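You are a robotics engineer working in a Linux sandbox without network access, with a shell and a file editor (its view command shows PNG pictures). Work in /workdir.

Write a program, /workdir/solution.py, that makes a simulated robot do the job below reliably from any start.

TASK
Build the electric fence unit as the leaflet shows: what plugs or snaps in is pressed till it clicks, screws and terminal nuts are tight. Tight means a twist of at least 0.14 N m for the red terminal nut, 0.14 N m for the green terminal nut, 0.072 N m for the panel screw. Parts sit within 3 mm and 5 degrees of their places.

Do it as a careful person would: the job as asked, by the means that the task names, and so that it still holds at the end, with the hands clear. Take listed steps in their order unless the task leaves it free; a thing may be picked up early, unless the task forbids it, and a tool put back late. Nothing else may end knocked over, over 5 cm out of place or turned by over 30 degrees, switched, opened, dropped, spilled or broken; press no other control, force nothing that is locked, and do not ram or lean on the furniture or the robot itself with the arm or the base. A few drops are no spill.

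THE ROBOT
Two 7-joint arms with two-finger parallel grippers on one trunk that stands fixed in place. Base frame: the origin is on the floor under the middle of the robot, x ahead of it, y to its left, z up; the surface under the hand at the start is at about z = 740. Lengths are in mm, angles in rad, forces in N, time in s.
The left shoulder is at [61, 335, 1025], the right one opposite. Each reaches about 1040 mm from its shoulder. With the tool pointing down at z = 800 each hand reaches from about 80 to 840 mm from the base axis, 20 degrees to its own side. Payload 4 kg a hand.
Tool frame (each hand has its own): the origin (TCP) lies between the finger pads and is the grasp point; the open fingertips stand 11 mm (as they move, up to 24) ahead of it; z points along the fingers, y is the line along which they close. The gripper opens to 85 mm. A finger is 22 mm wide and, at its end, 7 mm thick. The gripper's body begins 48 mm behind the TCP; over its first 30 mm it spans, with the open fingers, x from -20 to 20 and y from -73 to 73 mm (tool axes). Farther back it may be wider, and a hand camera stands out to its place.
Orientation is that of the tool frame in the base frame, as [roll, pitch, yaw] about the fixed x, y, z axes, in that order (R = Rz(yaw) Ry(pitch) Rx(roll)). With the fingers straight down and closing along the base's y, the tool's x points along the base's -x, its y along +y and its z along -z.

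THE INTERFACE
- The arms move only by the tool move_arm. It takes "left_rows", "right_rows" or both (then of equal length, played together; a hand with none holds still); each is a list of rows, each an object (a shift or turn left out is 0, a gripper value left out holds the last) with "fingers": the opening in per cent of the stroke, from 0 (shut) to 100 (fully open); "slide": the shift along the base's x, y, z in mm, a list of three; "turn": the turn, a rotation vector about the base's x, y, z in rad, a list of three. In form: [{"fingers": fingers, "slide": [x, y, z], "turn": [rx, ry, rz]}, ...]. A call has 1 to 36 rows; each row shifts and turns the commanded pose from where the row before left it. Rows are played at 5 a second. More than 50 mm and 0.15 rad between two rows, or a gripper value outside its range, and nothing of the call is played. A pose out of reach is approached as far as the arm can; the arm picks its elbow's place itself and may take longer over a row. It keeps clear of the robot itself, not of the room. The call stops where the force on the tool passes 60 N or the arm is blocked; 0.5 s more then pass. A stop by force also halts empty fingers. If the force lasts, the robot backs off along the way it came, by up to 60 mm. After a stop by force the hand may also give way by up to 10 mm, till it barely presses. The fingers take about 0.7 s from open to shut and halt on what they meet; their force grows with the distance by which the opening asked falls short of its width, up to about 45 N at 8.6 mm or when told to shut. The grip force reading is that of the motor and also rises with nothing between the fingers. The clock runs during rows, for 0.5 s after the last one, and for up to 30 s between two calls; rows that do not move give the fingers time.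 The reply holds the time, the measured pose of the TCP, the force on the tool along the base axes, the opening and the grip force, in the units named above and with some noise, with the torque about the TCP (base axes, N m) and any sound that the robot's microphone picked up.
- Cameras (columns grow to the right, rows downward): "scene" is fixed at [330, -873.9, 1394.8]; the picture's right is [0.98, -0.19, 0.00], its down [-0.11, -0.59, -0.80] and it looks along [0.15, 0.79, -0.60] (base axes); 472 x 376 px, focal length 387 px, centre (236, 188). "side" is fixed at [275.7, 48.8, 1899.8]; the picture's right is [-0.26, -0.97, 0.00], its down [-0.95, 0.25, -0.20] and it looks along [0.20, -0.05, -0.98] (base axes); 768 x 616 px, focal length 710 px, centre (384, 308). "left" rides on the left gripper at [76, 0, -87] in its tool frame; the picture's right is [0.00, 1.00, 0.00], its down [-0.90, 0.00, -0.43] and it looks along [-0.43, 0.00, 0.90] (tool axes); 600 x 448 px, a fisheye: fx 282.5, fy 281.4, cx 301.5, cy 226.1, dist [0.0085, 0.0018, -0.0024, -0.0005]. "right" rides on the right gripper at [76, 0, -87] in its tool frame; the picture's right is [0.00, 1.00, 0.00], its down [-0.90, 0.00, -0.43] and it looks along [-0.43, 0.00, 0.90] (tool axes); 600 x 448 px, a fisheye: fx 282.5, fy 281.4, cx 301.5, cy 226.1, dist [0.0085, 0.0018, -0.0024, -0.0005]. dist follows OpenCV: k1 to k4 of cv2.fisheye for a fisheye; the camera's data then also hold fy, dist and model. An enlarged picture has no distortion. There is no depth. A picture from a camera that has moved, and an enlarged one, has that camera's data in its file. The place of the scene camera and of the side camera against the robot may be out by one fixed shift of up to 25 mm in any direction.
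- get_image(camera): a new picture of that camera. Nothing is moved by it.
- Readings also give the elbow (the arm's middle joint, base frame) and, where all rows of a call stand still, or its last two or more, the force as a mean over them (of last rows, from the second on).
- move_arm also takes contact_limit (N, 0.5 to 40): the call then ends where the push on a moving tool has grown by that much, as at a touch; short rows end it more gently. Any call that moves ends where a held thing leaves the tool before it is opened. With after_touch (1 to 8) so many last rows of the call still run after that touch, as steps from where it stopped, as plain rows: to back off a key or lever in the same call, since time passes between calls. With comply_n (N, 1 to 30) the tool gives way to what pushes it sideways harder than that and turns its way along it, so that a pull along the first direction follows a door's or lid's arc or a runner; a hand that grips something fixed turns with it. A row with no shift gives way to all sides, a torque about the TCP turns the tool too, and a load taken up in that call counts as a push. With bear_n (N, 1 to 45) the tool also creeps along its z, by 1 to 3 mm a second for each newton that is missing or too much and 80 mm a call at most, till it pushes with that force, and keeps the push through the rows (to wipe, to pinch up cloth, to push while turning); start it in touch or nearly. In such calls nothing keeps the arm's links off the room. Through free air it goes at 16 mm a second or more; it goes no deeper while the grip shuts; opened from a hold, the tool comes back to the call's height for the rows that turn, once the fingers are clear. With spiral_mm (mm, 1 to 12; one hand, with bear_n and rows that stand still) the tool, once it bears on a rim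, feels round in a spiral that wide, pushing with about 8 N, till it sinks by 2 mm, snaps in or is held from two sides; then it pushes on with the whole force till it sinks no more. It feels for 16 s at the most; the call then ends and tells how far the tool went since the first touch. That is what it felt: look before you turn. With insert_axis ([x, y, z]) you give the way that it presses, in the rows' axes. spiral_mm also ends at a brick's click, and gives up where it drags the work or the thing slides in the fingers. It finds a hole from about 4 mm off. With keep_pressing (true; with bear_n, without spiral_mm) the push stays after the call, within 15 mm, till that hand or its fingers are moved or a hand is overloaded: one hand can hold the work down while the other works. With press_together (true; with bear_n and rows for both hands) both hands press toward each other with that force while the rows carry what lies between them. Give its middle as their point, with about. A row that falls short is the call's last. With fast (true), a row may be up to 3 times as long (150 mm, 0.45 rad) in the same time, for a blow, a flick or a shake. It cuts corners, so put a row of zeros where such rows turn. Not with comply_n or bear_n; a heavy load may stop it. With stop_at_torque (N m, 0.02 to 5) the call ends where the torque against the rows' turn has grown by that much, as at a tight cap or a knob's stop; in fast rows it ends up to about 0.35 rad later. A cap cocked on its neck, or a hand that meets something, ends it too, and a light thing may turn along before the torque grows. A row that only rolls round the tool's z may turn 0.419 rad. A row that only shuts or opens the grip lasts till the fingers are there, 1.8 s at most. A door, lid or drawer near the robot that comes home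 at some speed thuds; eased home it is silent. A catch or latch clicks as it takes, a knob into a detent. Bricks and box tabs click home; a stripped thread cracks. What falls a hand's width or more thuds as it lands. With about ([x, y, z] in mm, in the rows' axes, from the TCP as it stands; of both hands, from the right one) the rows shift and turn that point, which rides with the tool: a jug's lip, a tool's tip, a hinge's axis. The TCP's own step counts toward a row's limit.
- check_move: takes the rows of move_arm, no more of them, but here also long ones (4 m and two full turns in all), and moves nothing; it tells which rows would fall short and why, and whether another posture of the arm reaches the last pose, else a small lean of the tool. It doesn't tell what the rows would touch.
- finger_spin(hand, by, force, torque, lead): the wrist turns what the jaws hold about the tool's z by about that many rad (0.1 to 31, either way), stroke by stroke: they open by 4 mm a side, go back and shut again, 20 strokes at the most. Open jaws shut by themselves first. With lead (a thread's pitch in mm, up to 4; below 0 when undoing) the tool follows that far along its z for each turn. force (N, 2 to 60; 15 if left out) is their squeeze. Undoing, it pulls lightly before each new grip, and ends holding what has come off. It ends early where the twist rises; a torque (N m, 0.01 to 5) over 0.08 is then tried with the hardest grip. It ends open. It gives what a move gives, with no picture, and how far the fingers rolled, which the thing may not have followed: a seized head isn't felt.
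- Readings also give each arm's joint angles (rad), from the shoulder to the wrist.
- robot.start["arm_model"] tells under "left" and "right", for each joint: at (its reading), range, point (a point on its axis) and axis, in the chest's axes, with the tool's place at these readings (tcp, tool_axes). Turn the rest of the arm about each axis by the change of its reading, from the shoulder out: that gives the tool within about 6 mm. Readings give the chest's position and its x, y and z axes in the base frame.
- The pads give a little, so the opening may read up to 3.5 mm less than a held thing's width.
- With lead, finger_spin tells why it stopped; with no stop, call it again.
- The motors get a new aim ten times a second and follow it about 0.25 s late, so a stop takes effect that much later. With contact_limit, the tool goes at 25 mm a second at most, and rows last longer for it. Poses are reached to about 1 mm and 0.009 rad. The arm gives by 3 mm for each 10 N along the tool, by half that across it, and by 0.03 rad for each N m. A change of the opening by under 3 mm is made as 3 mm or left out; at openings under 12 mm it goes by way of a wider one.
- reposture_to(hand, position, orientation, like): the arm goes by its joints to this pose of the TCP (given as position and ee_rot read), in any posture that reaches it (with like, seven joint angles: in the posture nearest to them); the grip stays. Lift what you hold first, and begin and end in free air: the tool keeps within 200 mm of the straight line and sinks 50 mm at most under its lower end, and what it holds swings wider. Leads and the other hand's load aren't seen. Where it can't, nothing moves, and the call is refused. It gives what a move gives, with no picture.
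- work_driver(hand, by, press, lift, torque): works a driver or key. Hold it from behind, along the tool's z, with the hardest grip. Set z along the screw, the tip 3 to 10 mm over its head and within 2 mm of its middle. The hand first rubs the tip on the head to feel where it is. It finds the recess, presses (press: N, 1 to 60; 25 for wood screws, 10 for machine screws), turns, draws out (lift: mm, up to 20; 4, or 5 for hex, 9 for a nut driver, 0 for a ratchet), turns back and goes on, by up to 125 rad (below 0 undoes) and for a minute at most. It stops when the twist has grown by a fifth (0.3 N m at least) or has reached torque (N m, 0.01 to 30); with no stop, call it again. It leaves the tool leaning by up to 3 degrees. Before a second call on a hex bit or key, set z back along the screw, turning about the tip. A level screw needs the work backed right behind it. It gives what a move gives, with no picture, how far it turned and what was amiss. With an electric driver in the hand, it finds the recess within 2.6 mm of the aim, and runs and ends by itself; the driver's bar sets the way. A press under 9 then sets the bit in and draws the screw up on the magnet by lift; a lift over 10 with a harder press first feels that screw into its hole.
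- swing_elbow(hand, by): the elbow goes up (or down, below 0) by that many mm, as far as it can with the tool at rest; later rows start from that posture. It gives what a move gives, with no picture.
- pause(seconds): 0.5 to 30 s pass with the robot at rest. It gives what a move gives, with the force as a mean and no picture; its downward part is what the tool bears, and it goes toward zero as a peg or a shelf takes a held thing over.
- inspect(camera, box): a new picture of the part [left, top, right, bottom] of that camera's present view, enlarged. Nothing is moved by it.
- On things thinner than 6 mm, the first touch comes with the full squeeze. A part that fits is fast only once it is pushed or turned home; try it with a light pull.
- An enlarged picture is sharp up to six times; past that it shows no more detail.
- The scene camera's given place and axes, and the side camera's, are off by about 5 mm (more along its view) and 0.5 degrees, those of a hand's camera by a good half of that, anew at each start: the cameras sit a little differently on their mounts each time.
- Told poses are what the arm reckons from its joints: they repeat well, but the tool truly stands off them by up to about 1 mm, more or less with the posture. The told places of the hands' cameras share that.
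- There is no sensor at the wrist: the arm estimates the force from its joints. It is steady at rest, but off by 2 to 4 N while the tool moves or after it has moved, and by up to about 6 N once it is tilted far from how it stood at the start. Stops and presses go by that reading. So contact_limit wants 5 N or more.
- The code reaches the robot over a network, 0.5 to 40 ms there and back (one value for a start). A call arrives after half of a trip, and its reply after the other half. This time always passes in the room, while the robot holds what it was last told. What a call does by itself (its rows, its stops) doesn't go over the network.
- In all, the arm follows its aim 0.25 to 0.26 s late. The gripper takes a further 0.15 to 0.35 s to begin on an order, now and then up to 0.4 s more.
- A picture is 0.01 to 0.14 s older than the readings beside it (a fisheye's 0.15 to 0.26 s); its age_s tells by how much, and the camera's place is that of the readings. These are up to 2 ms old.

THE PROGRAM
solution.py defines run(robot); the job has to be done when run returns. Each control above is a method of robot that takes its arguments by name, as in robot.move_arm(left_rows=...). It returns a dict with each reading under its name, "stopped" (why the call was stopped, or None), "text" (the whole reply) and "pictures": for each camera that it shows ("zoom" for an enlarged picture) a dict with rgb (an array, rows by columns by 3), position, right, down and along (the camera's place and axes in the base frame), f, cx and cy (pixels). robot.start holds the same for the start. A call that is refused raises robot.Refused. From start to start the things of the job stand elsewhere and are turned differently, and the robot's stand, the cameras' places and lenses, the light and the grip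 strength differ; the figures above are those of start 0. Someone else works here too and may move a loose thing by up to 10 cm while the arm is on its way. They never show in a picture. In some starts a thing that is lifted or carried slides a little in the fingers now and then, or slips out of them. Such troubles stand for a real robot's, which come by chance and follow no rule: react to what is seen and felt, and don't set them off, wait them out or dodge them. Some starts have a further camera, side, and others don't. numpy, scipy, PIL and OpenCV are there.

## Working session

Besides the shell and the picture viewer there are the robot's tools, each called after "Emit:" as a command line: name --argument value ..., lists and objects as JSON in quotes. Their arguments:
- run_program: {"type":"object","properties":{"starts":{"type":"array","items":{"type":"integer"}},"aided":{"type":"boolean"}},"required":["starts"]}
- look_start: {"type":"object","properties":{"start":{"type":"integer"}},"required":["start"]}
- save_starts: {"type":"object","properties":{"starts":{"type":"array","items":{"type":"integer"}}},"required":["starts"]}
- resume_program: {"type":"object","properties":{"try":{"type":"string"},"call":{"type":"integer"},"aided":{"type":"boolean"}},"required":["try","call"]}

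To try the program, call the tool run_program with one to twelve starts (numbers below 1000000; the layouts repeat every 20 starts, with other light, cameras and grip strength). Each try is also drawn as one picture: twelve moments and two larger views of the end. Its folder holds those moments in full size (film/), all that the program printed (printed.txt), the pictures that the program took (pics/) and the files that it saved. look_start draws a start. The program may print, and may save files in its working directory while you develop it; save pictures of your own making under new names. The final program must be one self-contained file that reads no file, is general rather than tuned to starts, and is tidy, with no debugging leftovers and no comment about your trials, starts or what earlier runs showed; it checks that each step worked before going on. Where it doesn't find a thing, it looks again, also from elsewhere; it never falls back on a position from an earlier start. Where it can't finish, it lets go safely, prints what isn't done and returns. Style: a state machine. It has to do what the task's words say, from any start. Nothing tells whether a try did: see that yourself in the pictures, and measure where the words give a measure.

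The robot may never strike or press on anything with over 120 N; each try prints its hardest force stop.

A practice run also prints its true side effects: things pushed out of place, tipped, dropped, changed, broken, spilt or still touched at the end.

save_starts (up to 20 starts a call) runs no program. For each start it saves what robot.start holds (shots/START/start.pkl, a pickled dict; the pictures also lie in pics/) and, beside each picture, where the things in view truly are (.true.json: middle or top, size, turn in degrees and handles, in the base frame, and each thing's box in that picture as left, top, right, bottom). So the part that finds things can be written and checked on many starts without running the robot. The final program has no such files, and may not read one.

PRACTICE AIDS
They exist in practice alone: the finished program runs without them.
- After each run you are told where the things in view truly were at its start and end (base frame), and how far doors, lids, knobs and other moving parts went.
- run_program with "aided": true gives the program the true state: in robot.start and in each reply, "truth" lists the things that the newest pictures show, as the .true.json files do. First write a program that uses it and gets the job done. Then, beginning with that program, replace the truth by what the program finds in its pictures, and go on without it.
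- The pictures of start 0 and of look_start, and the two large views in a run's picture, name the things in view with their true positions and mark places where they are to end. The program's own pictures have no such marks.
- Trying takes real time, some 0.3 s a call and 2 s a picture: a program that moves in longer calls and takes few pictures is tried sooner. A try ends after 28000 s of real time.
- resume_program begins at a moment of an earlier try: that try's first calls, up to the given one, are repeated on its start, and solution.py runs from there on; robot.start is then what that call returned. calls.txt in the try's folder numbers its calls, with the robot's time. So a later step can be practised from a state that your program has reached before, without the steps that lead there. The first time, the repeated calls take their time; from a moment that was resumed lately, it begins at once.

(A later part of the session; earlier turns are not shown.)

```bash
cd /workdir && for s in 69 71 78 77; do echo == $s; grep -E "spin|SETBACK|panel felt|== tighten" runs/028_start$s/log.txt | cut -c1-150; done
```

```text
== 69
572 == tighten screw
581   panel felt 1.6
646   spin 0.105 15.882 15.9 over lowest 1.9 None
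717   spin 0.105 15.533 31.4 over lowest 1.0 None
754   spin 0.105 3.822 35.2 over lowest 3.1 it turns too hard, or the strokes slip, at about 0.02 N m
756   spin 0.105 0.0 35.2 over lowest 3.1 the jaws are shut, and hold nothing
758   spin 0.105 0.0 35.2 over lowest 3.1 the jaws are shut, and hold nothing
760   spin 0.105 0.0 35.2 over lowest 3.1 the jaws are shut, and hold nothing
762   spin 0.105 0.0 35.2 over lowest 3.1 the jaws are shut, and hold nothing
764   spin 0.105 0.0 35.2 over lowest 3.1 the jaws are shut, and hold nothing
766   spin 0.105 0.0 35.2 over lowest 3.1 the jaws are shut, and hold nothing
769 SETBACK the screw is not yet tight
772 == tighten screw
782   panel felt 1.1
813   spin 0.105 2.95 38.2 over lowest -0.6 the twist at the wrist rose to the torque asked for
851   spin 0.105 3.159 41.3 over lowest -0.1 the twist at the wrist rose to the torque asked for
890   spin 0.105 3.089 44.4 over lowest -0.5 the twist at the wrist rose to the torque asked for
928   spin 0.105 4.119 48.6 over lowest -0.4 the twist at the wrist rose to the torque asked for
960   spin 0.084 1.379 49.9 over lowest -0.5 the twist at the wrist rose to the torque asked for
972   spin 0.084 0.035 50.0 over lowest -0.4 the twist at the wrist rose to the torque asked for
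1010 == tighten screw
1019   panel felt 1.9
1084   spin 0.105 15.533 15.5 over lowest 2.2 None
1154   spin 0.105 15.708 31.2 over lowest 0.3 None
1202   spin 0.105 6.51 37.8 over lowest -0.3 the twist at the wrist rose to the torque asked for
1243   spin 0.105 4.451 42.2 over lowest -0.4 the twist at the wrist rose to the torque asked for
1292   spin 0.105 3.089 45.3 over lowest -0.4 the twist at the wrist rose to the torque asked for
1329   spin 0.105 2.601 47.9 over lowest -0.5 the twist at the wrist rose to the torque asked for
1360   spin 0.084 0.908 48.8 over lowest 0.0 the twist at the wrist rose to the torque asked for
1372   spin 0.084 0.384 49.2 over lowest 0.0 the twist at the wrist rose to the torque asked for
1383   spin 0.084 0.035 49.2 over lowest 0.2 the twist at the wrist rose to the torque asked for
1888 == tighten red nut
1967   spin 0.3 15.533 15.5 over lowest 3.5 None
2040   spin 0.3 15.708 31.2 over lowest 1.8 None
2091   spin 0.3 6.493 37.7 over lowest 2.0 the twist at the wrist rose to the torque asked for
2102   spin 0.3 0.035 37.8 over lowest 2.1 the twist at the wrist rose to the torque asked for
2144 == tighten green nut
2222   spin 0.3 15.359 15.4 over lowest 4.2 None
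2282   spin 0.3 12.566 27.9 over lowest 2.4 None
2345   spin 0.3 9.652 37.6 over lowest 1.2 the twist at the wrist rose to the torque asked for
2358   spin 0.3 0.209 37.8 over lowest 1.2 the twist at the wrist rose to the torque asked for
2370   spin 0.3 0.017 37.8 over lowest 1.4 the twist at the wrist rose to the torque asked for
== 71
466 SETBACK the right hand was stopped: stopped in row 1 (right hand): the held thing left the tool; the commanded pose is now the measured one
620 == tighten screw
630   panel felt 1.9
695   spin 0.105 15.359 15.4 over lowest 2.0 None
766   spin 0.105 15.882 31.2 over lowest -0.1 None
825   spin 0.105 6.772 38.0 over lowest -0.4 the twist at the wrist rose to the torque asked for
849   spin 0.105 1.501 39.5 over lowest -0.4 the twist at the wrist rose to the torque asked for
911   spin 0.105 9.442 49.0 over lowest -0.4 None
931   spin 0.084 0.035 49.0 over lowest -0.3 the twist at the wrist rose to the torque asked for
942 SETBACK the screw is no longer where it was
1076 == tighten screw
1086   panel felt 1.7
1151   spin 0.105 15.882 15.9 over lowest 1.5 None
1222   spin 0.105 15.708 31.6 over lowest 0.2 None
1270   spin 0.105 5.986 37.6 over lowest -0.3 the twist at the wrist rose to the torque asked for
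1298   spin 0.105 1.85 39.4 over lowest -0.2 the twist at the wrist rose to the torque asked for
1365   spin 0.105 7.243 46.7 over lowest -0.2 None
1377   spin 0.105 0.384 47.1 over lowest -0.1 the twist at the wrist rose to the torque asked for
1409   spin 0.084 1.187 48.2 over lowest -0.2 the twist at the wrist rose to the torque asked for
1421   spin 0.084 0.017 48.3 over lowest -0.2 the twist at the wrist rose to the torque asked for
1728 == tighten red nut
1803   spin 0.3 15.708 15.7 over lowest 3.7 None
1876   spin 0.3 15.708 31.4 over lowest 1.9 None
1916   spin 0.3 5.62 37.0 over lowest 1.2 the twist at the wrist rose to the torque asked for
1928   spin 0.3 0.035 37.1 over lowest 1.5 the twist at the wrist rose to the torque asked for
1970 == tighten green nut
2043   spin 0.3 15.708 15.7 over lowest 3.4 None
2103   spin 0.3 12.566 28.3 over lowest 2.2 None
2166   spin 0.3 9.652 37.9 over lowest 1.0 the twist at the wrist rose to the torque asked for
2178   spin 0.3 0.035 38.0 over lowest 1.0 the twist at the wrist rose to the torque asked for
== 78
577 == tighten screw
586   panel felt 1.9
652   spin 0.105 16.057 16.1 over lowest 2.0 None
723   spin 0.105 15.533 31.6 over lowest 1.1 None
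767   spin 0.105 5.725 37.3 over lowest -0.6 the twist at the wrist rose to the torque asked for
836   spin 0.105 8.762 46.1 over lowest -0.6 the twist at the wrist rose to the torque asked for
909   spin 0.105 6.248 52.3 over lowest -0.5 None
929   spin 0.084 0.035 52.4 over lowest -0.4 the twist at the wrist rose to the torque asked for
972 == tighten screw
979   panel felt 2.1
1047   spin 0.105 15.708 15.7 over lowest -0.5 None
1124   spin 0.105 7.243 23.0 over lowest -0.8 None
1202   spin 0.105 14.155 37.1 over lowest -0.7 the twist at the wrist rose to the torque asked for
1219   spin 0.105 1.484 38.6 over lowest -0.9 the twist at the wrist rose to the torque asked for
1290   spin 0.105 7.138 45.7 over lowest -0.9 the twist at the wrist rose to the torque asked for
1364   spin 0.105 11.973 57.7 over lowest -0.5 None
1376   spin 0.084 0.035 57.7 over lowest -0.5 the twist at the wrist rose to the torque asked for
1714 == tighten red nut
1788   spin 0.3 15.359 15.4 over lowest 3.0 None
1849   spin 0.3 12.566 27.9 over lowest 1.2 None
1912   spin 0.3 9.634 37.6 over lowest 0.3 the twist at the wrist rose to the torque asked for
1924   spin 0.3 0.017 37.6 over lowest 0.3 the twist at the wrist rose to the torque asked for
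1961 == tighten green nut
2034   spin 0.3 15.533 15.5 over lowest 4.4 None
2094   spin 0.3 12.566 28.1 over lowest 3.0 None
2156   spin 0.3 9.425 37.5 over lowest 1.2 the twist at the wrist rose to the torque asked for
2168   spin 0.3 0.035 37.6 over lowest 1.3 the twist at the wrist rose to the torque asked for
== 77
233 SETBACK the left hand was stopped: stopped in row 3 (left hand): the held thing left the tool; the commanded pose is now the measured one
737 == tighten screw
746 SETBACK the fingers do not reach the panel beside the screw
749 == tighten screw
759   panel felt 1.8
824   spin 0.105 15.708 15.7 over lowest 2.2 None
894   spin 0.105 15.708 31.4 over lowest 1.2 None
957   spin 0.105 8.378 39.8 over lowest -0.7 None
1028   spin 0.105 4.904 44.7 over lowest -0.7 None
1044   spin 0.105 0.0 44.7 over lowest 2.7 the grip shut on nothing
1046   spin 0.105 0.0 44.7 over lowest 2.7 the jaws are shut, and hold nothing
1048   spin 0.105 0.0 44.7 over lowest 2.7 the jaws are shut, and hold nothing
1050   spin 0.105 0.0 44.7 over lowest 2.7 the jaws are shut, and hold nothing
1052   spin 0.105 0.0 44.7 over lowest 2.7 the jaws are shut, and hold nothing
1057 SETBACK the screw is not yet tight
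1060 == tighten screw
1068   panel felt 1.2
1131   spin 0.105 12.566 57.3 over lowest -0.3 None
1151   spin 0.084 0.017 57.3 over lowest -0.2 the twist at the wrist rose to the torque asked for
1193 == tighten screw
1200   panel felt 2.2
1264   spin 0.105 15.359 15.4 over lowest 1.6 None
1335   spin 0.105 15.708 31.1 over lowest -0.2 None
1398   spin 0.105 7.54 38.6 over lowest -0.7 the twist at the wrist rose to the torque asked for
1452   spin 0.105 7.924 46.5 over lowest -0.5 the twist at the wrist rose to the torque asked for
1512   spin 0.105 5.952 52.5 over lowest -0.6 None
1532   spin 0.084 0.035 52.5 over lowest -0.5 the twist at the wrist rose to the torque asked for
1652 SETBACK the left hand was stopped: stopped in row 10 (left hand): the held thing left the tool; the commanded pose is now the measured one
1828 SETBACK the right hand was stopped: stopped in row 6 (right hand): the held thing left the tool; the commanded pose is now the measured one
2020 SETBACK the black rocker is no longer where it was
2088 SETBACK the black rocker does not go into its seat
2143 SETBACK the left hand was stopped: stopped in row 18 (left hand): the held thing left the tool; the commanded pose is now the measured one
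2186 SETBACK the fingers shut to 22.3 mm on the black rocker
2376 SETBACK the fingers shut to 22.1 mm on the black rocker
2415 SETBACK the fingers shut to 22.1 mm on the black rocker
2506 SETBACK the fingers shut to 22.1 mm on the black rocker
```

```bash
cd /workdir && ls runs/028_start71 | grep -v '^v[0-9]' | grep -v state_ ; ls runs | tail -30; cat runs/028_start71/printed.txt | head -30; grep -v '^      ~' runs/028_start68/log.txt | sed -n '30,400p' | cut -c1-170 | head -150
```

```text
calls.txt
film
film.png
log.txt
pics
printed.txt
solution.py
025_start34
025_start35
025_start36
025_start37
025_start38
025_start39
025_start41
025_start42
025_start44
026_start46
026_start47
026_start48
026_start49
026_start51
026_start52
026_start57
026_start58
026_start61
026_start62
027_start58
028_start66
028_start68
028_start69
028_start71
028_start72
028_start74
028_start77
028_start78
028_start81
028_start82
carry: the right hand was stopped: stopped in row 1 (right hand): the held thing left the tool; the commanded pose is now the measured one
approach: the screw is no longer where it was
The fence unit is built.
131   holds 252 116 70
131   plan right direct cost 7.0 grasp 2.5 50 lean [-10.35  -5.93   0.  ] [  0. -12.   0.]
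131 == approach transformer
136   hover [ 0.04 -0.25  0.7 ] 0.1 0.9
139 == take transformer
142 == carry transformer
146 == align transformer
147   in hand [ 0.07 -0.03  0.33] raw 0.6 [ 0.02 -0.03  0.02] 0.88 0.88
147   parent [ 0.3  -0.07 -0.03] 0.21 0.89
152 == insert transformer
158   touch -0.6 True
160   pressed 0 -0.6 0 [ 0.66 -0.14 -0.59]
160 == release transformer
164 == secure transformer
164 == verify transformer
165   parent [-0.08  0.58  0.27] 0.2 0.75
165   verify transformer [ 0.55 -0.62 -0.43] [-0.22 -0.03  0.06] 0.78
165 == choose capacitor [real 524 cpu 54 MB 515]
165 == sight capacitor
168   sight [0.11 0.25 0.16] 0.1 lean 0 0.9
168 == prepare capacitor
168   holds 243 50 0
168   plan right via [522. 402.] tilt 0 cost 6.7 grasp 0.0 30 lean [ -0.9  -29.82   0.  ] [ 21.21 -21.21   0.  ]
168 == approach capacitor
172   hover [ 0.2  -0.74 -0.83] 0.2 0.86
179 == take capacitor
181 == carry capacitor
191 == align capacitor
192   in hand [  0.75  -0.03 -10.66] raw -10.8 [ 0.2  -0.97 -0.03] 0.46 0.91
194 == insert capacitor
196   touch -0.5 True
196 == release capacitor
199 == sight capacitor
217     rest 0 score 0.8 edges 1277 z 0.1 worth 4.78
217     rest 0 score 0.5 edges 1271 z 0.3 worth 2.98
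217     rest 0 score 0.46 edges 1276 z 0.1 worth 2.73
217     rest 0 score 0.24 edges 1188 z 0.0 worth 1.4
217     rest 90 score 0.18 edges 1080 z 0.1 worth 1.01
217     rest 90 score 0.18 edges 1063 z 0.0 worth 1.04
217     rest 90 score 0.17 edges 1129 z 0.1 worth 1.01
217     rest 90 score 0.17 edges 1079 z 0.2 worth 0.97
217     rest 90 score 0.42 edges 1171 z 0.3 worth 2.47
217     rest 90 score 0.42 edges 1184 z 0.4 worth 2.44
217     rest 90 score 0.31 edges 1175 z 0.2 worth 1.79
217     rest 90 score 0.33 edges 1173 z 0.4 worth 1.95
217     rest 168 score 0.48 edges 1041 z 0.1 worth 2.73
217     rest 168 score 0.37 edges 1078 z 0.0 worth 2.11
217     rest 168 score 0.37 edges 1033 z 0.5 worth 2.12
217     rest 168 score 0.39 edges 1088 z 0.3 worth 2.22
217     rest 180 score 0.64 edges 1077 z 1.3 worth 3.69
217     rest 180 score 0.39 edges 1029 z 0.4 worth 2.2
217     rest 180 score 0.41 edges 1078 z 0.3 worth 2.34
217     rest 180 score 0.27 edges 966 z 0.4 worth 1.51
217   sight [-0.9   0.19 -0.  ] -0.3 lean 0 0.8
217 == prepare capacitor
217   holds 225 50 50
217   plan left direct cost 3.9 grasp 2.0 30 lean [ 4.3  -4.12  0.  ] [-6.   -0.02  0.  ]
217 == approach capacitor
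230   hover [ 0.34 -0.02 -0.22] -0.0 0.92
233 == take capacitor
235 == carry capacitor
236 SETBACK the left hand was stopped: stopped in row 3 (left hand): the held thing left the tool; the commanded pose is now the measured one
236 == recover capacitor
240 == search capacitor
247 sighting capacitor [528.43 370.29 754.8 ] 91 0.85 doubt 0.0 
247 stock capacitor [543.24 390.18 755.07] -126 91 0.85
247 == choose capacitor [real 645 cpu 68 MB 515]
247 == sight capacitor
260     rest 0 score 0.27 edges 1274 z 0.8 worth 1.59
260     rest 0 score 0.28 edges 1289 z 0.8 worth 1.67
260     rest 0 score 0.16 edges 1220 z 0.2 worth 0.92
260     rest 0 score 0.17 edges 1249 z 0.9 worth 1.02
260     rest 90 score 0.82 edges 1033 z 0.2 worth 4.63
260     rest 90 score 0.82 edges 1033 z 0.2 worth 4.65
260     rest 90 score 0.35 edges 1108 z 0.6 worth 2.03
260     rest 90 score 0.29 edges 962 z 0.6 worth 1.59
260     rest 90 score 0.31 edges 1161 z 0.6 worth 1.79
260     rest 90 score 0.31 edges 1163 z 0.5 worth 1.79
260     rest 90 score 0.31 edges 1165 z 0.7 worth 1.79
260     rest 90 score 0.29 edges 1057 z 0.7 worth 1.64
260     rest 168 score 0.31 edges 1130 z 1.6 worth 1.77
260     rest 168 score 0.3 edges 1130 z 1.4 worth 1.74
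260     rest 168 score 0.29 edges 1111 z 0.3 worth 1.7
260     rest 168 score 0.26 edges 1103 z 1.1 worth 1.51
260     rest 180 score 0.34 edges 1031 z 1.7 worth 1.83
260     rest 180 score 0.25 edges 1027 z 0.4 worth 1.42
260     rest 180 score 0.24 edges 933 z 0.3 worth 1.31
260     rest 180 score 0.22 edges 1043 z 0.3 worth 1.23
260   sight [0.09 0.38 0.54] -1.1 lean 91 0.82
260 == prepare capacitor
260   holds 89 50 0
260   plan left via [542.  357.2] tilt 90 cost 1.4 grasp 1.0 54.0 lean [ 0.94 -0.15  0.  ] [ 0.24 -0.    0.  ]
260 == approach capacitor
277   hover [ 0.24 -0.08  0.27] -0.0 0.9
284 == take capacitor
287 == carry capacitor
295 == align capacitor
296   in hand [ 0.5  -0.68 -2.59] raw -2.5 [-0.64 -0.   -0.16] 0.91 0.91
300 == insert capacitor
302   touch 0.7 False
302 == release capacitor
305 == sight capacitor
319     rest 0 score 0.15 edges 1331 z 0.2 worth 0.93
319     rest 0 score 0.18 edges 1333 z 0.3 worth 1.1
319     rest 0 score 0.17 edges 1393 z 0.4 worth 1.05
319     rest 0 score 0.15 edges 1330 z 0.2 worth 0.89
319     rest 90 score 0.75 edges 1220 z 0.5 worth 4.44
319     rest 90 score 0.6 edges 1184 z 0.4 worth 3.5
319     rest 90 score 0.43 edges 1220 z 0.5 worth 2.52
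319     rest 90 score 0.35 edges 1208 z 0.3 worth 2.04
319     rest 90 score 0.16 edges 1200 z 0.0 worth 0.94
319     rest 90 score 0.17 edges 1264 z 0.2 worth 1.02
319     rest 90 score 0.18 edges 1189 z 0.1 worth 1.03
319     rest 90 score 0.15 edges 1256 z 0.6 worth 0.88
319     rest 168 score 0.23 edges 1126 z 0.1 worth 1.34
319     rest 168 score 0.33 edges 1097 z 0.2 worth 1.91
319     rest 168 score 0.26 edges 1194 z 0.5 worth 1.53
319     rest 168 score 0.21 edges 1130 z 0.3 worth 1.21
319     rest 180 score 0.2 edges 1024 z 0.7 worth 1.14
319     rest 180 score 0.23 edges 1128 z 0.2 worth 1.32
319     rest 180 score 0.21 edges 1128 z 0.1 worth 1.21
319     rest 180 score 0.2 edges 1171 z 0.4 worth 1.19
319   sight [-0.46  0.97  0.22] 0.1 lean 91 0.75
319 == prepare capacitor
319   holds 119 50 0
319   plan left via [542. 382.] tilt 0 cost 13.6 grasp 1.0 54.0 lean [-45.78   0.14   0.  ] [-31.82 -31.82   0.  ]
319 == approach capacitor
338   hover [ 0.07 -0.54  1.05] 0.3 0.87
346 == take capacitor
348 == carry capacitor
358 == align capacitor
358   in hand [-0.59 -0.39 -0.6 ] raw -0.6 [ 0.57  0.91 -0.  ] 0.79 0.72
361 == insert capacitor
364   touch -0.1 True
364 == release capacitor
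366 == sight capacitor
381     rest 0 score 0.81 edges 1237 z 0.1 worth 4.82
381     rest 0 score 0.49 edges 1239 z 0.1 worth 2.93
381     rest 0 score 0.46 edges 1224 z 0.2 worth 2.74
381     rest 0 score 0.24 edges 1228 z 0.0 worth 1.4
381     rest 90 score 0.2 edges 1057 z 0.5 worth 1.14
381     rest 90 score 0.22 edges 1058 z 0.4 worth 1.28
381     rest 90 score 0.19 edges 1022 z 0.3 worth 1.09
381     rest 90 score 0.24 edges 1072 z 0.4 worth 1.35
381     rest 90 score 0.42 edges 1126 z 0.1 worth 2.43
381     rest 90 score 0.4 edges 1148 z 0.1 worth 2.34
381     rest 90 score 0.33 edges 1125 z 0.2 worth 1.89
381     rest 90 score 0.28 edges 1105 z 0.4 worth 1.64
381     rest 168 score 0.55 edges 1041 z 0.1 worth 3.14
381     rest 168 score 0.38 edges 1038 z 0.2 worth 2.17
```

```bash
cd /workdir && grep -v '^      ~' runs/028_start68/log.txt | grep -v "    rest " | sed -n '/choose siren/,$p' | cut -c1-170 | head -80
```

```text
500 == choose siren [real 974 cpu 111 MB 515]
500 == sight siren
508   sight [ 0.3  -0.04 -0.25] 0.0 lean 0 0.88
508 == prepare siren
508   holds 90 130 40
508   plan right direct cost 5.6 grasp 0.8 41.8 lean [ 0.15 -5.76  0.  ] [-1.55 -5.8   0.  ]
508 == approach siren
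512   hover [-0.5   0.09 -0.37] -0.0 0.8
519 == take siren
522 == carry siren
527 == align siren
528   in hand [-0.07  0.55 -0.13] raw -0.3 [-0.    0.31  0.24] 0.9 0.9
528   parent [-0.09 -1.04 -0.06] 0.19 0.95
532 == insert siren
537   touch 6.0 False
537 SETBACK the siren has left the fingers
537 == recover siren
541 == search siren
548 sighting siren [495.02 191.23 765.24] 135 0.37 doubt 0.15 
548 stock siren [504.41 182.5  778.16] 137 135 0.37
548 == choose siren [real 1043 cpu 117 MB 515]
548 == sight siren
556   sight [-2.49  0.59  0.1 ] -15.8 lean 135 0.24
556 SETBACK the siren is no longer where it was
556 == recover siren
560 == search siren
566 sighting siren [490.42 186.76 761.2 ] 90 0.34 doubt 0.25 
566 stock siren [508.05 191.27 761.21] -166 90 0.34
566 sighting siren [491.14 187.28 761.07] 90 0.33 doubt 0.25 taken
566 == survey siren
606 == choose siren [real 1201 cpu 133 MB 515]
606 == sight siren
632   sight [-5.23 -0.31  0.08] -4.7 lean 90 0.17
632 SETBACK the siren is no longer where it was
632 == recover siren
640 == search siren
648 sighting siren [490.46 186.94 761.28] 91 0.36 doubt 0.2 
648 stock siren [507.82 192.41 761.76] -163 91 0.36
648 sighting siren [490.48 186.99 761.27] 91 0.36 doubt 0.2 taken
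648 sighting siren [487.71 186.35 761.18] 90 0.33 doubt 0.2 taken
648 == choose siren [real 1257 cpu 139 MB 515]
648 == sight siren
660   sight [-9.11 -8.8  16.21] -61.1 lean 135 0.19
660 SETBACK the siren is no longer where it was
660 == recover siren
666 == search siren
674 sighting siren [490.37 187.08 761.29] 91 0.35 doubt 0.30000000000000004 
674 stock siren [507.58 193.   761.67] -161 91 0.35
674 sighting siren [489.46 186.57 761.33] 90 0.34 doubt 0.30000000000000004 taken
674 == survey siren
712 == choose siren [real 1419 cpu 156 MB 515]
712 == sight siren
737   sight [-5.54  0.61 -0.81] -8.3 lean 90 0.18
737 SETBACK the siren is no longer where it was
737 == recover siren
744 == search siren
752 sighting siren [489.51 186.75 761.29] 90 0.34 doubt 0.4 
752 stock siren [507.15 191.23 761.28] -166 90 0.34
752 == choose siren [real 1470 cpu 162 MB 515]
752 == sight siren
765   sight [-4.95  2.53 -0.02] -3.7 lean 90 0.19
765 SETBACK the siren is no longer where it was
765 == recover siren
772 == search siren
780 sighting siren [486.04 185.83 761.25] 90 0.39 doubt 0.5 
780 stock siren [503.68 190.29 761.31] -166 90 0.39
780 sighting siren [490.34 186.96 761.3 ] 91 0.34 doubt 0.5 taken
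780 sighting siren [488.7  186.85 761.26] 90 0.33 doubt 0.5 taken
780 == survey siren
820 == choose siren [real 1608 cpu 178 MB 515]
820 == sight siren
844   sight [-6.1  -8.46 16.4 ] -68.3 lean 134 0.18
844 SETBACK the siren is no longer where it was
844 == recover siren
850 == search siren
857 sighting siren [485.19 185.59 761.33] 90 0.38 doubt 0.6000000000000001 
857 stock siren [502.86 189.95 761.36] -166 90 0.38
857 sighting siren [489.88 186.76 761.31] 91 0.33 doubt 0.6000000000000001 taken
857 == choose siren [real 1651 cpu 183 MB 515]
857 == sight siren
```

```bash
cd /workdir && grep -v '^      ~' runs/028_start77/log.txt | grep -v "    rest " | sed -n '/choose red rocker/,$p' | cut -c1-170 | head -260
```

```text
1537 == choose red rocker [real 2778 cpu 100 MB 505]
1537 == sight red rocker
1540   sight [ 0.35 -0.19 -0.59] 1.1 lean 0 0.79
1540 == prepare red rocker
1540   holds 225 58 0
1544   plan left via [502. 502.] tilt 0 cost 7.2 grasp 0.5 18 lean [-11.02 -27.82   0.  ] [ 21.21 -21.21   0.  ]
1544 == approach red rocker
1550   hover [-0.3   0.21  0.21] 0.0 0.89
1557 == take red rocker
1560 == carry red rocker
1571 == align red rocker
1572   in hand [0.82 0.13 0.27] raw 1.1 [-0.21 -0.06 -0.09] 0.85 0.9
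1576 == insert red rocker
1579   touch -0.5 True
1579 == release red rocker
1581 == sight red rocker
1594   sight [-0.26  0.42 -0.08] 0.1 lean 0 0.76
1594 == prepare red rocker
1594   holds 198 58 58
1594   plan left direct cost 0.6 grasp 0.0 24 lean [-0.04  0.05  0.  ] [0. 0. 0.]
1594 == approach red rocker
1607   hover [-0.01 -0.48 -0.32] 0.1 0.89
1614 == take red rocker
1616 == carry red rocker
1620 == align red rocker
1621   in hand [-0.13 -0.46 -0.16] raw -0.1 [0.01 0.36 0.39] 0.95 0.95
1621   parent [-0.21  0.75 -0.03] 0.48 0.93
1626 == insert red rocker
1630   touch 1.7 True
1632   pressed 0 -0.1 1 [ 0.05 -0.44 -0.11]
1632 == release red rocker
1635 == secure red rocker
1635 == verify red rocker
1637   parent [ 0.45 -0.33 -0.35] 0.46 0.83
1637   verify red rocker [0.02 0.27 0.  ] [ 0.29 -0.1  -0.36] 0.96
1637 == choose black rocker [real 2896 cpu 112 MB 505]
1637 == sight black rocker
1640   sight [ 0.19  1.2  -0.08] -0.9 lean 0 0.83
1640 == prepare black rocker
1640   holds 278 29 14
1640   plan left direct cost 3.7 grasp 2.8 24 lean [-0.05 -0.12  0.  ] [-0. -0.  0.]
1640 == approach black rocker
1643   hover [-0.1  -0.46  0.44] 0.0 0.96
1647 == take black rocker
1649 == carry black rocker
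1652 SETBACK the left hand was stopped: stopped in row 10 (left hand): the held thing left the tool; the commanded pose is now the measured one
1652 == recover black rocker
1656 == search black rocker
1664 sighting black rocker [ 583.02 -161.01  751.83] 0 0.84 doubt 0.0 taken
1664 sighting black rocker [ 582.92 -160.98  751.44] 79 0.57 doubt 0.0 taken
1664 == survey black rocker
1703 sighting black rocker [830.52 -77.75 751.59] 0 0.77 doubt 0.0 taken
1703 sighting black rocker [ 581.63 -162.45  751.13] 0 0.74 doubt 0.0 taken
1703 sighting black rocker [ 581.62 -161.95  752.31] 180 0.65 doubt 0.0 taken
1703 sighting black rocker [ 581.08 -162.01  751.12] 79 0.56 doubt 0.0 taken
1703 == choose black rocker [real 3042 cpu 132 MB 505]
1703 == sight black rocker
1720   sight [ 1.14 -0.56 -0.21] 0.3 lean 0 0.92
1720 == prepare black rocker
1720   holds 22 29 0
1720   plan right via [542. -18.] tilt 0 cost 4.2 grasp 0.0 24 lean [ -0.12 -19.98   0.  ] [ -0. -20.   0.]
1720 == approach black rocker
1723   hover [1.   0.53 0.22] 0.1 0.87
1730 == take black rocker
1733 == carry black rocker
1740 == align black rocker
1741   in hand [-0.85 -1.18  0.18] raw 0.3 [-0.    0.25 -0.1 ] 0.86 0.85
1743 == insert black rocker
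1745   touch -0.7 True
1745 == release black rocker
1748 == sight black rocker
1761   sight [-1.19 -0.02 -0.33] 0.2 lean 0 0.67
1761 == prepare black rocker
1761   holds 378 29 29
1774   plan left direct cost 0.7 grasp 0.0 24 lean [ 0.12 -0.05  0.  ] [0. 0. 0.]
1774 == approach black rocker
1778   hover [0.08 1.45 0.69] 0.0 0.88
1782 == take black rocker
1784 == carry black rocker
1789 == align black rocker
1790   in hand [-0.23  0.3   0.12] raw 0.1 [-0.01 -0.35  0.72] 0.94 0.94
1790   parent [-0.36  0.16 -0.07] 0.47 0.88
1794 == insert black rocker
1798   touch 2.0 False
1800   pressed 0 0.5 1 [-0.15 -0.64  0.48]
1800 == release black rocker
1803 == secure black rocker
1803 == verify black rocker
1805   parent [ 0.06 -0.3  -0.28] 0.51 0.81
1805   verify black rocker [0.04 0.39 0.  ] [ 0.36  0.11 -0.1 ] 0.95
1805 == choose black rocker [real 3160 cpu 144 MB 505]
1805 == sight black rocker
1814   sight [0.89 0.28 0.01] 0.7 lean 0 0.86
1814 == prepare black rocker
1814   holds 246 35 6
1814   plan right direct cost 4.5 grasp 1.6 24 lean [ 8.52 -8.54  0.  ] [12.    0.11  0.  ]
1814 == approach black rocker
1816   hover [ 0.38  0.36 -0.44] -0.0 0.89
1823 == take black rocker
1825 == carry black rocker
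1828 SETBACK the right hand was stopped: stopped in row 6 (right hand): the held thing left the tool; the commanded pose is now the measured one
1828 == recover black rocker
1833 == search black rocker
1840 sighting black rocker [ 621.67 -154.52  747.64] 80 0.73 doubt 0.0 
1840 stock black rocker [ 627.72 -164.48  745.5 ] 32 80 0.73
1840 sighting black rocker [ 619.67 -150.69  751.61] 180 0.48 doubt 0.0 taken
1840 sighting black rocker [ 620.22 -152.84  751.93] 0 0.37 doubt 0.0 taken
1840 sighting black rocker [ 624.73 -152.15  751.35] 79 0.33 doubt 0.0 taken
1840 == choose black rocker [real 3202 cpu 147 MB 505]
1840 == sight black rocker
1854   sight [-0.61 -1.32  0.36] -0.5 lean 79 0.63
1854 == prepare black rocker
1854   holds 197 35 0
1870   plan left via [542. 342.] tilt 0 cost 9.6 grasp 0.0 24 lean [-32.95 -20.55   0.  ] [-28.28 -28.28   0.  ]
1870 == approach black rocker
1875   hover [-0.28  0.58 -0.05] 0.5 0.77
1883 == take black rocker
1886 == carry black rocker
1896 == align black rocker
1897   in hand [-0.48  0.46 -0.58] raw -0.5 [ 0.55 -0.12  0.82] 0.88 0.88
1900 == insert black rocker
1902   touch -0.2 False
1902 == release black rocker
1904 == sight black rocker
1920   sight [-0.3   0.25 -0.31] 0.2 lean 0 0.73
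1920 == prepare black rocker
1920   holds 222 35 29
1920   plan left direct cost 0.6 grasp 0.0 24 lean [ 0.28 -0.03  0.  ] [0. 0. 0.]
1920 == approach black rocker
1933   hover [1.14 0.44 0.12] -0.1 0.93
1938 == take black rocker
1940 == carry black rocker
1945 == align black rocker
1946   in hand [-0.83  0.06  0.12] raw 0.2 [-0.25 -0.1   0.47] 0.94 0.35
1946   parent [-0.13  0.09 -0.26] 0.48 0.89
1950 == insert black rocker
1954   touch 6.5 False
1956   pressed 0 4.7 1 [-0.06 -0.54  4.71]
1956 == release black rocker
1959 == secure black rocker
1959 == verify black rocker
1962   parent [ 0.13 -0.16  0.02] 0.54 0.81
1962   verify black rocker [-0.01  0.39  0.  ] [ 0.38  0.25 -0.24] 0.94
1962 == choose black rocker [real 3357 cpu 169 MB 505]
1962 == survey black rocker
2001 sighting black rocker [657.93 744.2  751.95] 180 0.33 doubt 0.0 
2001 stock black rocker [657.93 744.24 763.8 ] -95 180 0.33
2001 == choose black rocker [real 3450 cpu 184 MB 505]
2001 == sight black rocker
2020   sight [3.52 0.15 0.05] 11.4 lean 180 0.19
2020 SETBACK the black rocker is no longer where it was
2020 == recover black rocker
2023 == search black rocker
2029 sighting black rocker [659.71 750.54 751.51] 79 0.35 doubt 0.1 
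2029 stock black rocker [659.86 738.91 749.24] 90 79 0.35
2029 == choose black rocker [real 3476 cpu 186 MB 505]
2029 == sight black rocker
2043   sight [-1.7  24.27 -9.46] 7.7 lean 0 0.32
2043 == prepare black rocker
2043   holds 162 43 20
2043   plan left direct cost 3.0 grasp 0.8 24 lean [ 0.75 -5.82  0.  ] [-6.   -0.06  0.  ]
2043 == approach black rocker
2053   hover [-1.86  1.42  2.48] -7.4 0.35
2057 == take black rocker
2060 == carry black rocker
2068 == align black rocker
2068   in hand [-0.23 -0.15 10.33] raw 10.8 [ 8.24 -0.29 -0.08] 0.21 0.31
2068   parent [-0.31 -0.51 -0.36] 0.6 0.77
2073 == insert black rocker
2075   touch 26.7 False
2076 == align black rocker
2077   in hand [-0.18 -1.46 -0.58] raw -1.5 [ 4.4  -0.16  0.01] 0.39 0.39
2077   parent [-0.06 -0.41 -0.28] 0.6 0.74
2081 == insert black rocker
2082   touch 26.9 False
2083 == align black rocker
2084   in hand [ 0.11 -0.07  0.18] raw 0.6 [ 0.15 -0.3  -0.14] 0.43 0.38
2084   parent [-0.14 -0.2  -0.01] 0.6 0.74
2086 == insert black rocker
2087   touch 27.0 False
2088 SETBACK the black rocker does not go into its seat
2088 == recover black rocker
2089 == put_back black rocker
2108 == sight black rocker
2120   sight [ 3.9  -0.68 -0.19] -178.1 lean 0 0.36
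2120 == prepare black rocker
2120   holds 168 43 20
2120   plan left direct cost 3.5 grasp 1.2 24 lean [ 0.18 -5.97  0.  ] [-6.   -0.06  0.  ]
2120 == approach black rocker
2131   hover [-2.73  0.36  1.67] 1.4 0.33
2135 == take black rocker
2138 == carry black rocker
2143 SETBACK the left hand was stopped: stopped in row 18 (left hand): the held thing left the tool; the commanded pose is now the measured one
2143 == recover black rocker
2147 == search black rocker
2154 sighting black rocker [643.09 302.42 751.26] 79 0.43 doubt 0.0 
2154 stock black rocker [632.79 297.02 749.  ] 28 79 0.43
2154 == choose black rocker [real 3627 cpu 205 MB 505]
2154 == sight black rocker
2168   sight [ 1.03 -0.68  0.41] 12.2 lean 80 0.32
2168 == prepare black rocker
2168   holds 86 43 0
2168   plan left via [542. 342.] tilt 0 cost 12.9 grasp 1.0 18.0 lean [-15.18  20.23   0.  ] [ 38.89 -38.89   0.  ]
2168 == approach black rocker
2178   hover [ 4.55 -1.12  0.6 ] 1.0 0.45
2185 == take black rocker
2186 SETBACK the fingers shut to 22.3 mm on the black rocker
2186 == recover black rocker
2189 == search black rocker
2196 == survey black rocker
2234 == choose black rocker [real 3758 cpu 225 MB 505]
2234 == survey black rocker
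2282 == choose black rocker [real 3850 cpu 239 MB 505]
2282 == survey black rocker
2332 sighting black rocker [638.25 296.87 751.38] 79 0.35 doubt 0.25 
2332 stock black rocker [648.22 302.89 749.19] -149 79 0.35
2332 == choose black rocker [real 3946 cpu 250 MB 505]
2332 == sight black rocker
2357   sight [-9.84 -6.62 -8.53] -165.5 lean 0 0.39
2357 == prepare black rocker
2357   holds 51 43 0
2357   plan left via [502. 502.] tilt 0 cost 2.4 grasp 0.5 18 lean [-0.01 -0.    0.  ] [0. 0. 0.]
2357 == approach black rocker
2366   hover [-2.61 -1.22  0.14] -0.4 0.33
2375 == take black rocker
2376 SETBACK the fingers shut to 22.1 mm on the black rocker
2376 == recover black rocker
2379 == search black rocker
2386 sighting black rocker [629.94 297.41 751.52] 79 0.41 doubt 0.1 
2386 stock black rocker [619.16 293.04 749.3 ] 22 79 0.41
2386 == choose black rocker [real 4001 cpu 257 MB 505]
2386 == sight black rocker
2398   sight [11.1   2.38 -9.03] 16.1 lean 0 0.36
2398 == prepare black rocker
2398   holds 40 43 0
2398   plan left via [502. 502.] tilt 0 cost 7.1 grasp 1.7 18 lean [-0.05 -0.    0.  ] [0. 0. 0.]
2398 == approach black rocker
2408   hover [-2.97 -1.13  0.34] -0.4 0.35
2414 == take black rocker
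2415 SETBACK the fingers shut to 22.1 mm on the black rocker
2415 == recover black rocker
2418 == search black rocker
2425 sighting black rocker [436.49 519.56 751.43] 79 0.4 doubt 0.0 
2425 stock black rocker [443.89 510.58 749.19] 130 79 0.4
2425 sighting black rocker [618.58 289.12 751.53] 79 0.36 doubt 0.15 
2425 == survey black rocker
2464 sighting black rocker [620.34 289.49 751.31] 79 0.33 doubt 0.25 
2464 stock black rocker [609.42 285.48 749.08] 20 79 0.33
2464 == choose black rocker [real 4162 cpu 278 MB 505]
2464 == sight black rocker
2489   sight [ 9.74  3.76 -9.01] 4.7 lean 0 0.41
2489 == prepare black rocker
2489   holds 43 43 0
2489   plan left via [502. 502.] tilt 0 cost 2.3 grasp 0.5 18 lean [0.12 0.03 0.  ] [0. 0. 0.]
2489 == approach black rocker
2497   hover [-0.99  1.14  0.63] 0.3 0.39
2505 == take black rocker
2506 SETBACK the fingers shut to 22.1 mm on the black rocker
2506 == recover black rocker
2509 == search black rocker
```

```bash
cd /workdir && for r in runs/02[458]_*; do grep -H -B3 "the held thing left" $r/log.txt | grep '~' | cut -c1-210 | sed 's/{.stopped.: .stopped in/ /'; done; echo; grep -H "left the fingers\|not seen in the fingers" runs/02[458]_*/log.txt
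```

```text
runs/028_start68/log.txt-      ~233.7 l [515.3 396.  801. ] F [-0.3 -1.2  0.5] w 30.0 tw 0.7 q [-0.2  0.6 -0.2  1.9  0.4  0.6 -1. ] 
runs/028_start68/log.txt-      ~234.9 l [514.9 396.8 821.2] F [-0.8 -0.9 -3.4] w 30.0 tw 0.7 q [-0.3  0.6 -0.2  1.9  0.3  0.6 -1. ] 
runs/028_start68/log.txt:      ~236.3 l [515.1 396.1 900.2] F [-2.9 -0.5 -1.2] w 0.0 tw 0.7 q [-0.3  0.5 -0.3  1.8  0.3  0.8 -0.9]   row 3 (left hand): the held thing left the tool; the co
runs/028_start68/log.txt-      ~531.1 r [647.4  32.5 885. ] F [-1.6 -0.6 -1.5] w 41.2 tw -0.9 q [ 0.7  1.   0.5  0.7 -0.4  1.4 -0.7] 
runs/028_start68/log.txt-      ~532.4 r [648.5  32.8 885.2] F [-0.9  0.3 -1.1] w 41.2 tw -0.9 q [ 0.7  1.   0.5  0.7 -0.4  1.4 -0.7] 
runs/028_start68/log.txt:      ~536.7 r [648.3  31.9 811.2] F [-2.7 -0.7 -0.2] w 30.0 tw -0.9 q [ 0.8  1.1  0.5  0.9 -0.4  1.2 -0.7]   row 20 (right hand): the held thing left the tool; th
runs/028_start71/log.txt-      ~464.4 r [ 415.5 -315.   785.1] F [-0.5  1.   0.7] w 18.9 tw 1.5 q [-0.4  0.7 -0.6  2.1  0.7  0.6  0.8] 
runs/028_start71/log.txt-      ~465.6 r [ 416.1 -314.6  804.9] F [ 0.6  0.8 -1.3] w 18.4 tw 1.5 q [-0.4  0.6 -0.7  2.1  0.7  0.6  0.9] 
runs/028_start71/log.txt:      ~466.2 r [ 416.1 -314.7  809.9] F [ 0.4  0.8 -0.5] w 0.0 tw 1.5 q [-0.4  0.6 -0.7  2.1  0.7  0.6  0.9]   row 1 (right hand): the held thing left the tool; th
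runs/028_start77/log.txt-      ~229.7 l [529.2 269.  798.6] F [ 0.4 -0.4 -0.5] w 46.4 tw -1.0 q [-0.3  0.8 -0.7  1.7  0.7  0.9  0.4] 
runs/028_start77/log.txt-      ~231.3 l [529.2 269.1 798.8] F [ 0.7 -1.2 -0.6] w 37.9 tw -1.0 q [-0.3  0.8 -0.7  1.7  0.7  0.9  0.4] 
runs/028_start77/log.txt:      ~232.8 l [529.4 269.  818.8] F [ 2.7 -0.9 -0.7] w 0.0 tw -1.0 q [-0.3  0.8 -0.7  1.7  0.7  0.9  0.4]   row 3 (left hand): the held thing left the tool; the c
runs/028_start77/log.txt-      ~1648.8 l [555.4 -41.1 800.9] F [-0.5 -0.6 -0.1] w 20.8 tw 0.1 q [ 0.5  1.  -0.3  1.1  0.3  1.1 -0.3] 
runs/028_start77/log.txt-      ~1650.0 l [555.  -40.7 877.8] F [ 1.5 -0.3 -0.8] w 20.8 tw 0.1 q [ 0.5  0.9 -0.4  1.   0.3  1.2 -0.3] 
runs/028_start77/log.txt:      ~1652.4 l [603.4  73.2 881.4] F [ 1.  -1.6 -1.8] w 0.0 tw 1.2 q [ 0.4  0.8 -0.1  1.1  0.1  1.2 -1.2]   row 10 (left hand): the held thing left the tool; the 
runs/028_start77/log.txt-      ~1825.0 r [ 578.9 -166.   800. ] F [-1.9  1.1  0. ] w 24.0 tw 0.5 q [ 0.1  0.8 -0.3  1.7  0.2  0.5  0.4] 
runs/028_start77/log.txt-      ~1826.5 r [ 579.  -165.1  897. ] F [-2.2  0.3  0.8] w 24.0 tw 0.5 q [ 0.   0.6 -0.3  1.6  0.1  0.8  0.4] 
runs/028_start77/log.txt:      ~1828.3 r [613.    3.8 895.7] F [-2.  -1.4  0.3] w 0.0 tw 0.7 q [ 0.3  0.9 -0.4  1.1  0.2  1.1  0.6]   row 6 (right hand): the held thing left the tool; the 
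runs/028_start77/log.txt-      ~2137.6 l [661.2 764.6 798.3] F [ 0.5  0.9 -1.9] w 24.0 tw -0.6 q [-0.7  1.3 -0.2  0.4  0.1  1.4  0.5] 
runs/028_start77/log.txt-      ~2138.9 l [661.4 764.3 888.9] F [-0.2 -1.  -1. ] w 24.0 tw -0.6 q [-0.7  1.2 -0.2  0.3  0.1  1.6  0.6] 
runs/028_start77/log.txt:      ~2143.0 l [643.9 256.2 888.1] F [ 0.2 -1.  -1.9] w 0.0 tw -1.1 q [-0.1  0.8 -0.5  1.2  0.3  1.1  0.9]   row 18 (left hand): the held thing left the tool; the

runs/028_start68/log.txt:537 SETBACK the siren has left the fingers
```

```bash
cd /workdir && for r in runs/02[458]_*; do echo -n "$r: "; grep -h "  sight " $r/log.txt | awk '{printf "%s ", $NF}'; echo; done; for r in runs/02[458]_*; do echo -n "$r: "; grep -h "  in hand " $r/log.txt | python3 -c "
import sys,re
for l in sys.stdin:
    v=[float(x) for x in re.findall(r'-?\d+\.?\d*',l)]
    if max(abs(x) for x in v[1:4])>2 or max(abs(x) for x in v[5:8])>2: print(int(v[0]),v[1:4],v[5:8],end='; ')
"; echo; done
```

```text
runs/024_start20: 0.92 0.95 0.83 0.53 0.85 0.81 0.86 0.91 0.93 0.73 0.81 0.8 0.92 0.85 0.89 0.85 0.95 0.93 0.87 0.92 0.94 
runs/024_start23: 0.81 0.85 0.91 0.49 0.88 0.9 0.74 
runs/024_start30: 0.82 0.96 0.91 0.45 0.91 0.84 0.95 0.95 0.91 0.84 0.81 0.77 
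runs/025_start31: 
runs/025_start32: 
runs/025_start33: 0.9 0.82 0.88 0.56 0.86 0.92 0.89 0.95 0.82 0.79 0.78 0.86 0.9 0.88 0.85 0.95 0.91 0.9 0.91 0.89 0.83 
runs/025_start34: 
runs/025_start35: 0.91 
runs/025_start36: 0.88 0.88 0.78 0.55 0.88 0.88 0.88 0.9 0.93 0.77 0.8 0.75 0.86 0.77 0.84 0.84 0.96 0.93 0.92 0.92 0.95 
runs/025_start37: 
runs/025_start38: 
runs/025_start39: 0.99 0.89 0.82 0.51 0.84 0.83 0.87 0.93 0.92 0.75 0.72 0.72 0.84 0.91 0.75 0.89 0.85 0.87 0.91 0.9 0.94 0.89 
runs/025_start41: 
runs/025_start42: 
runs/025_start44: 
runs/028_start66: 0.79 0.82 0.94 0.67 
runs/028_start68: 0.9 0.9 0.8 0.82 0.75 0.81 0.95 0.72 0.88 0.24 0.17 0.19 0.18 0.19 0.18 0.19 
runs/028_start69: 0.79 0.87 0.87 0.69 0.96 0.99 0.88 0.87 0.89 0.74 0.87 0.79 0.88 0.9 0.91 0.9 0.95 0.96 0.76 0.89 0.83 0.84 0.89 
runs/028_start71: 0.92 0.89 0.93 0.77 0.85 0.99 0.94 0.94 0.91 0.95 0.8 0.77 0.56 0.44 0.77 0.73 0.95 0.94 0.9 0.98 0.95 0.93 0.91 0.88 
runs/028_start72: 0.87 0.94 0.85 0.67 0.89 0.9 0.0 0.72 0.84 0.79 0.87 0.36 0.9 
runs/028_start74: 0.95 0.84 0.81 0.97 0.87 0.66 0.73 0.91 0.9 0.9 0.37 
runs/028_start77: 0.82 0.87 0.83 0.73 0.74 0.95 0.95 0.87 0.89 0.97 0.92 0.84 0.74 0.81 0.79 0.76 0.83 0.92 0.67 0.86 0.63 0.73 0.19 0.32 0.36 0.32 0.39 0.36 0.41 
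runs/028_start78: 0.92 0.86 0.85 0.63 0.91 0.91 0.9 0.93 0.92 0.75 0.78 0.78 0.93 0.81 0.83 0.9 0.81 0.95 0.94 0.91 
runs/028_start81: 0.83 0.95 0.85 0.72 0.92 0.9 0.89 0.96 0.87 0.8 0.79 
runs/028_start82: 0.9 0.86 0.81 0.65 
runs/024_start20: 561 [-0.51, -1.64, -2.32] [1.08, 0.29, 0.07]; 
runs/024_start23: 400 [0.47, 2.01, 0.68] [-0.28, -2.91, 1.77]; 449 [-0.12, -2.42, 0.08] [0.85, 0.31, -0.41]; 463 [1.43, -3.16, 2.33] [1.27, -0.89, 1.02]; 
runs/024_start30: 420 [0.25, -1.15, -2.34] [1.12, 0.04, 0.15]; 
runs/025_start31: 
runs/025_start32: 
runs/025_start33: 604 [-0.2, -1.36, -2.15] [1.29, 0.12, 0.42]; 650 [-0.37, -1.36, -2.28] [1.06, 0.04, -0.26]; 
runs/025_start34: 
runs/025_start35: 
runs/025_start36: 621 [0.03, -0.97, -2.39] [1.25, -0.02, 0.07]; 1019 [-0.22, -0.57, -2.38] [0.28, -0.4, -0.0]; 
runs/025_start37: 
runs/025_start38: 
runs/025_start39: 750 [-0.48, 2.7, -1.08] [-0.6, -0.19, 0.08]; 880 [2.48, 2.37, -0.89] [-0.19, -0.51, 0.06]; 1098 [-0.46, -0.11, -1.8] [-0.37, 2.97, 0.19]; 1229 [0.09, -0.16, -0.96] [1.0, 3.27, -1.26]; 1272 [0.07, 0.0, -2.36] [-1.75, -0.61, -0.63]; 1322 [0.11, 1.41, -0.26] [6.49, 0.38, -0.19]; 
runs/025_start41: 
runs/025_start42: 
runs/025_start44: 
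runs/028_start66: 
runs/028_start68: 192 [0.75, -0.03, -10.66] [0.2, -0.97, -0.03]; 296 [0.5, -0.68, -2.59] [-0.64, -0.0, -0.16]; 487 [0.64, 0.07, -3.71] [0.98, -0.21, -0.21]; 
runs/028_start69: 1417 [0.16, 0.64, -0.12] [-5.52, -0.33, 0.07]; 
runs/028_start71: 987 [-0.33, 1.08, 0.35] [-1.95, 2.19, 2.45]; 1563 [-0.44, 0.12, -3.89] [0.04, -0.36, -0.37]; 
runs/028_start72: 436 [2.6, 2.47, 6.65] [0.97, 1.48, 2.73]; 706 [3.61, 2.96, -0.15] [-0.07, -0.31, 1.72]; 765 [0.03, -1.33, 6.07] [-5.74, -0.9, 0.24]; 814 [-0.32, -1.32, -2.7] [2.82, -0.12, -0.2]; 
runs/028_start74: 587 [0.15, 1.14, -3.48] [1.35, 0.33, 0.37]; 
runs/028_start77: 2068 [-0.23, -0.15, 10.33] [8.24, -0.29, -0.08]; 2077 [-0.18, -1.46, -0.58] [4.4, -0.16, 0.01]; 
runs/028_start78: 960 [-0.35, 0.52, 0.02] [-3.24, -0.36, -0.16]; 
runs/028_start81: 
runs/028_start82: 
```

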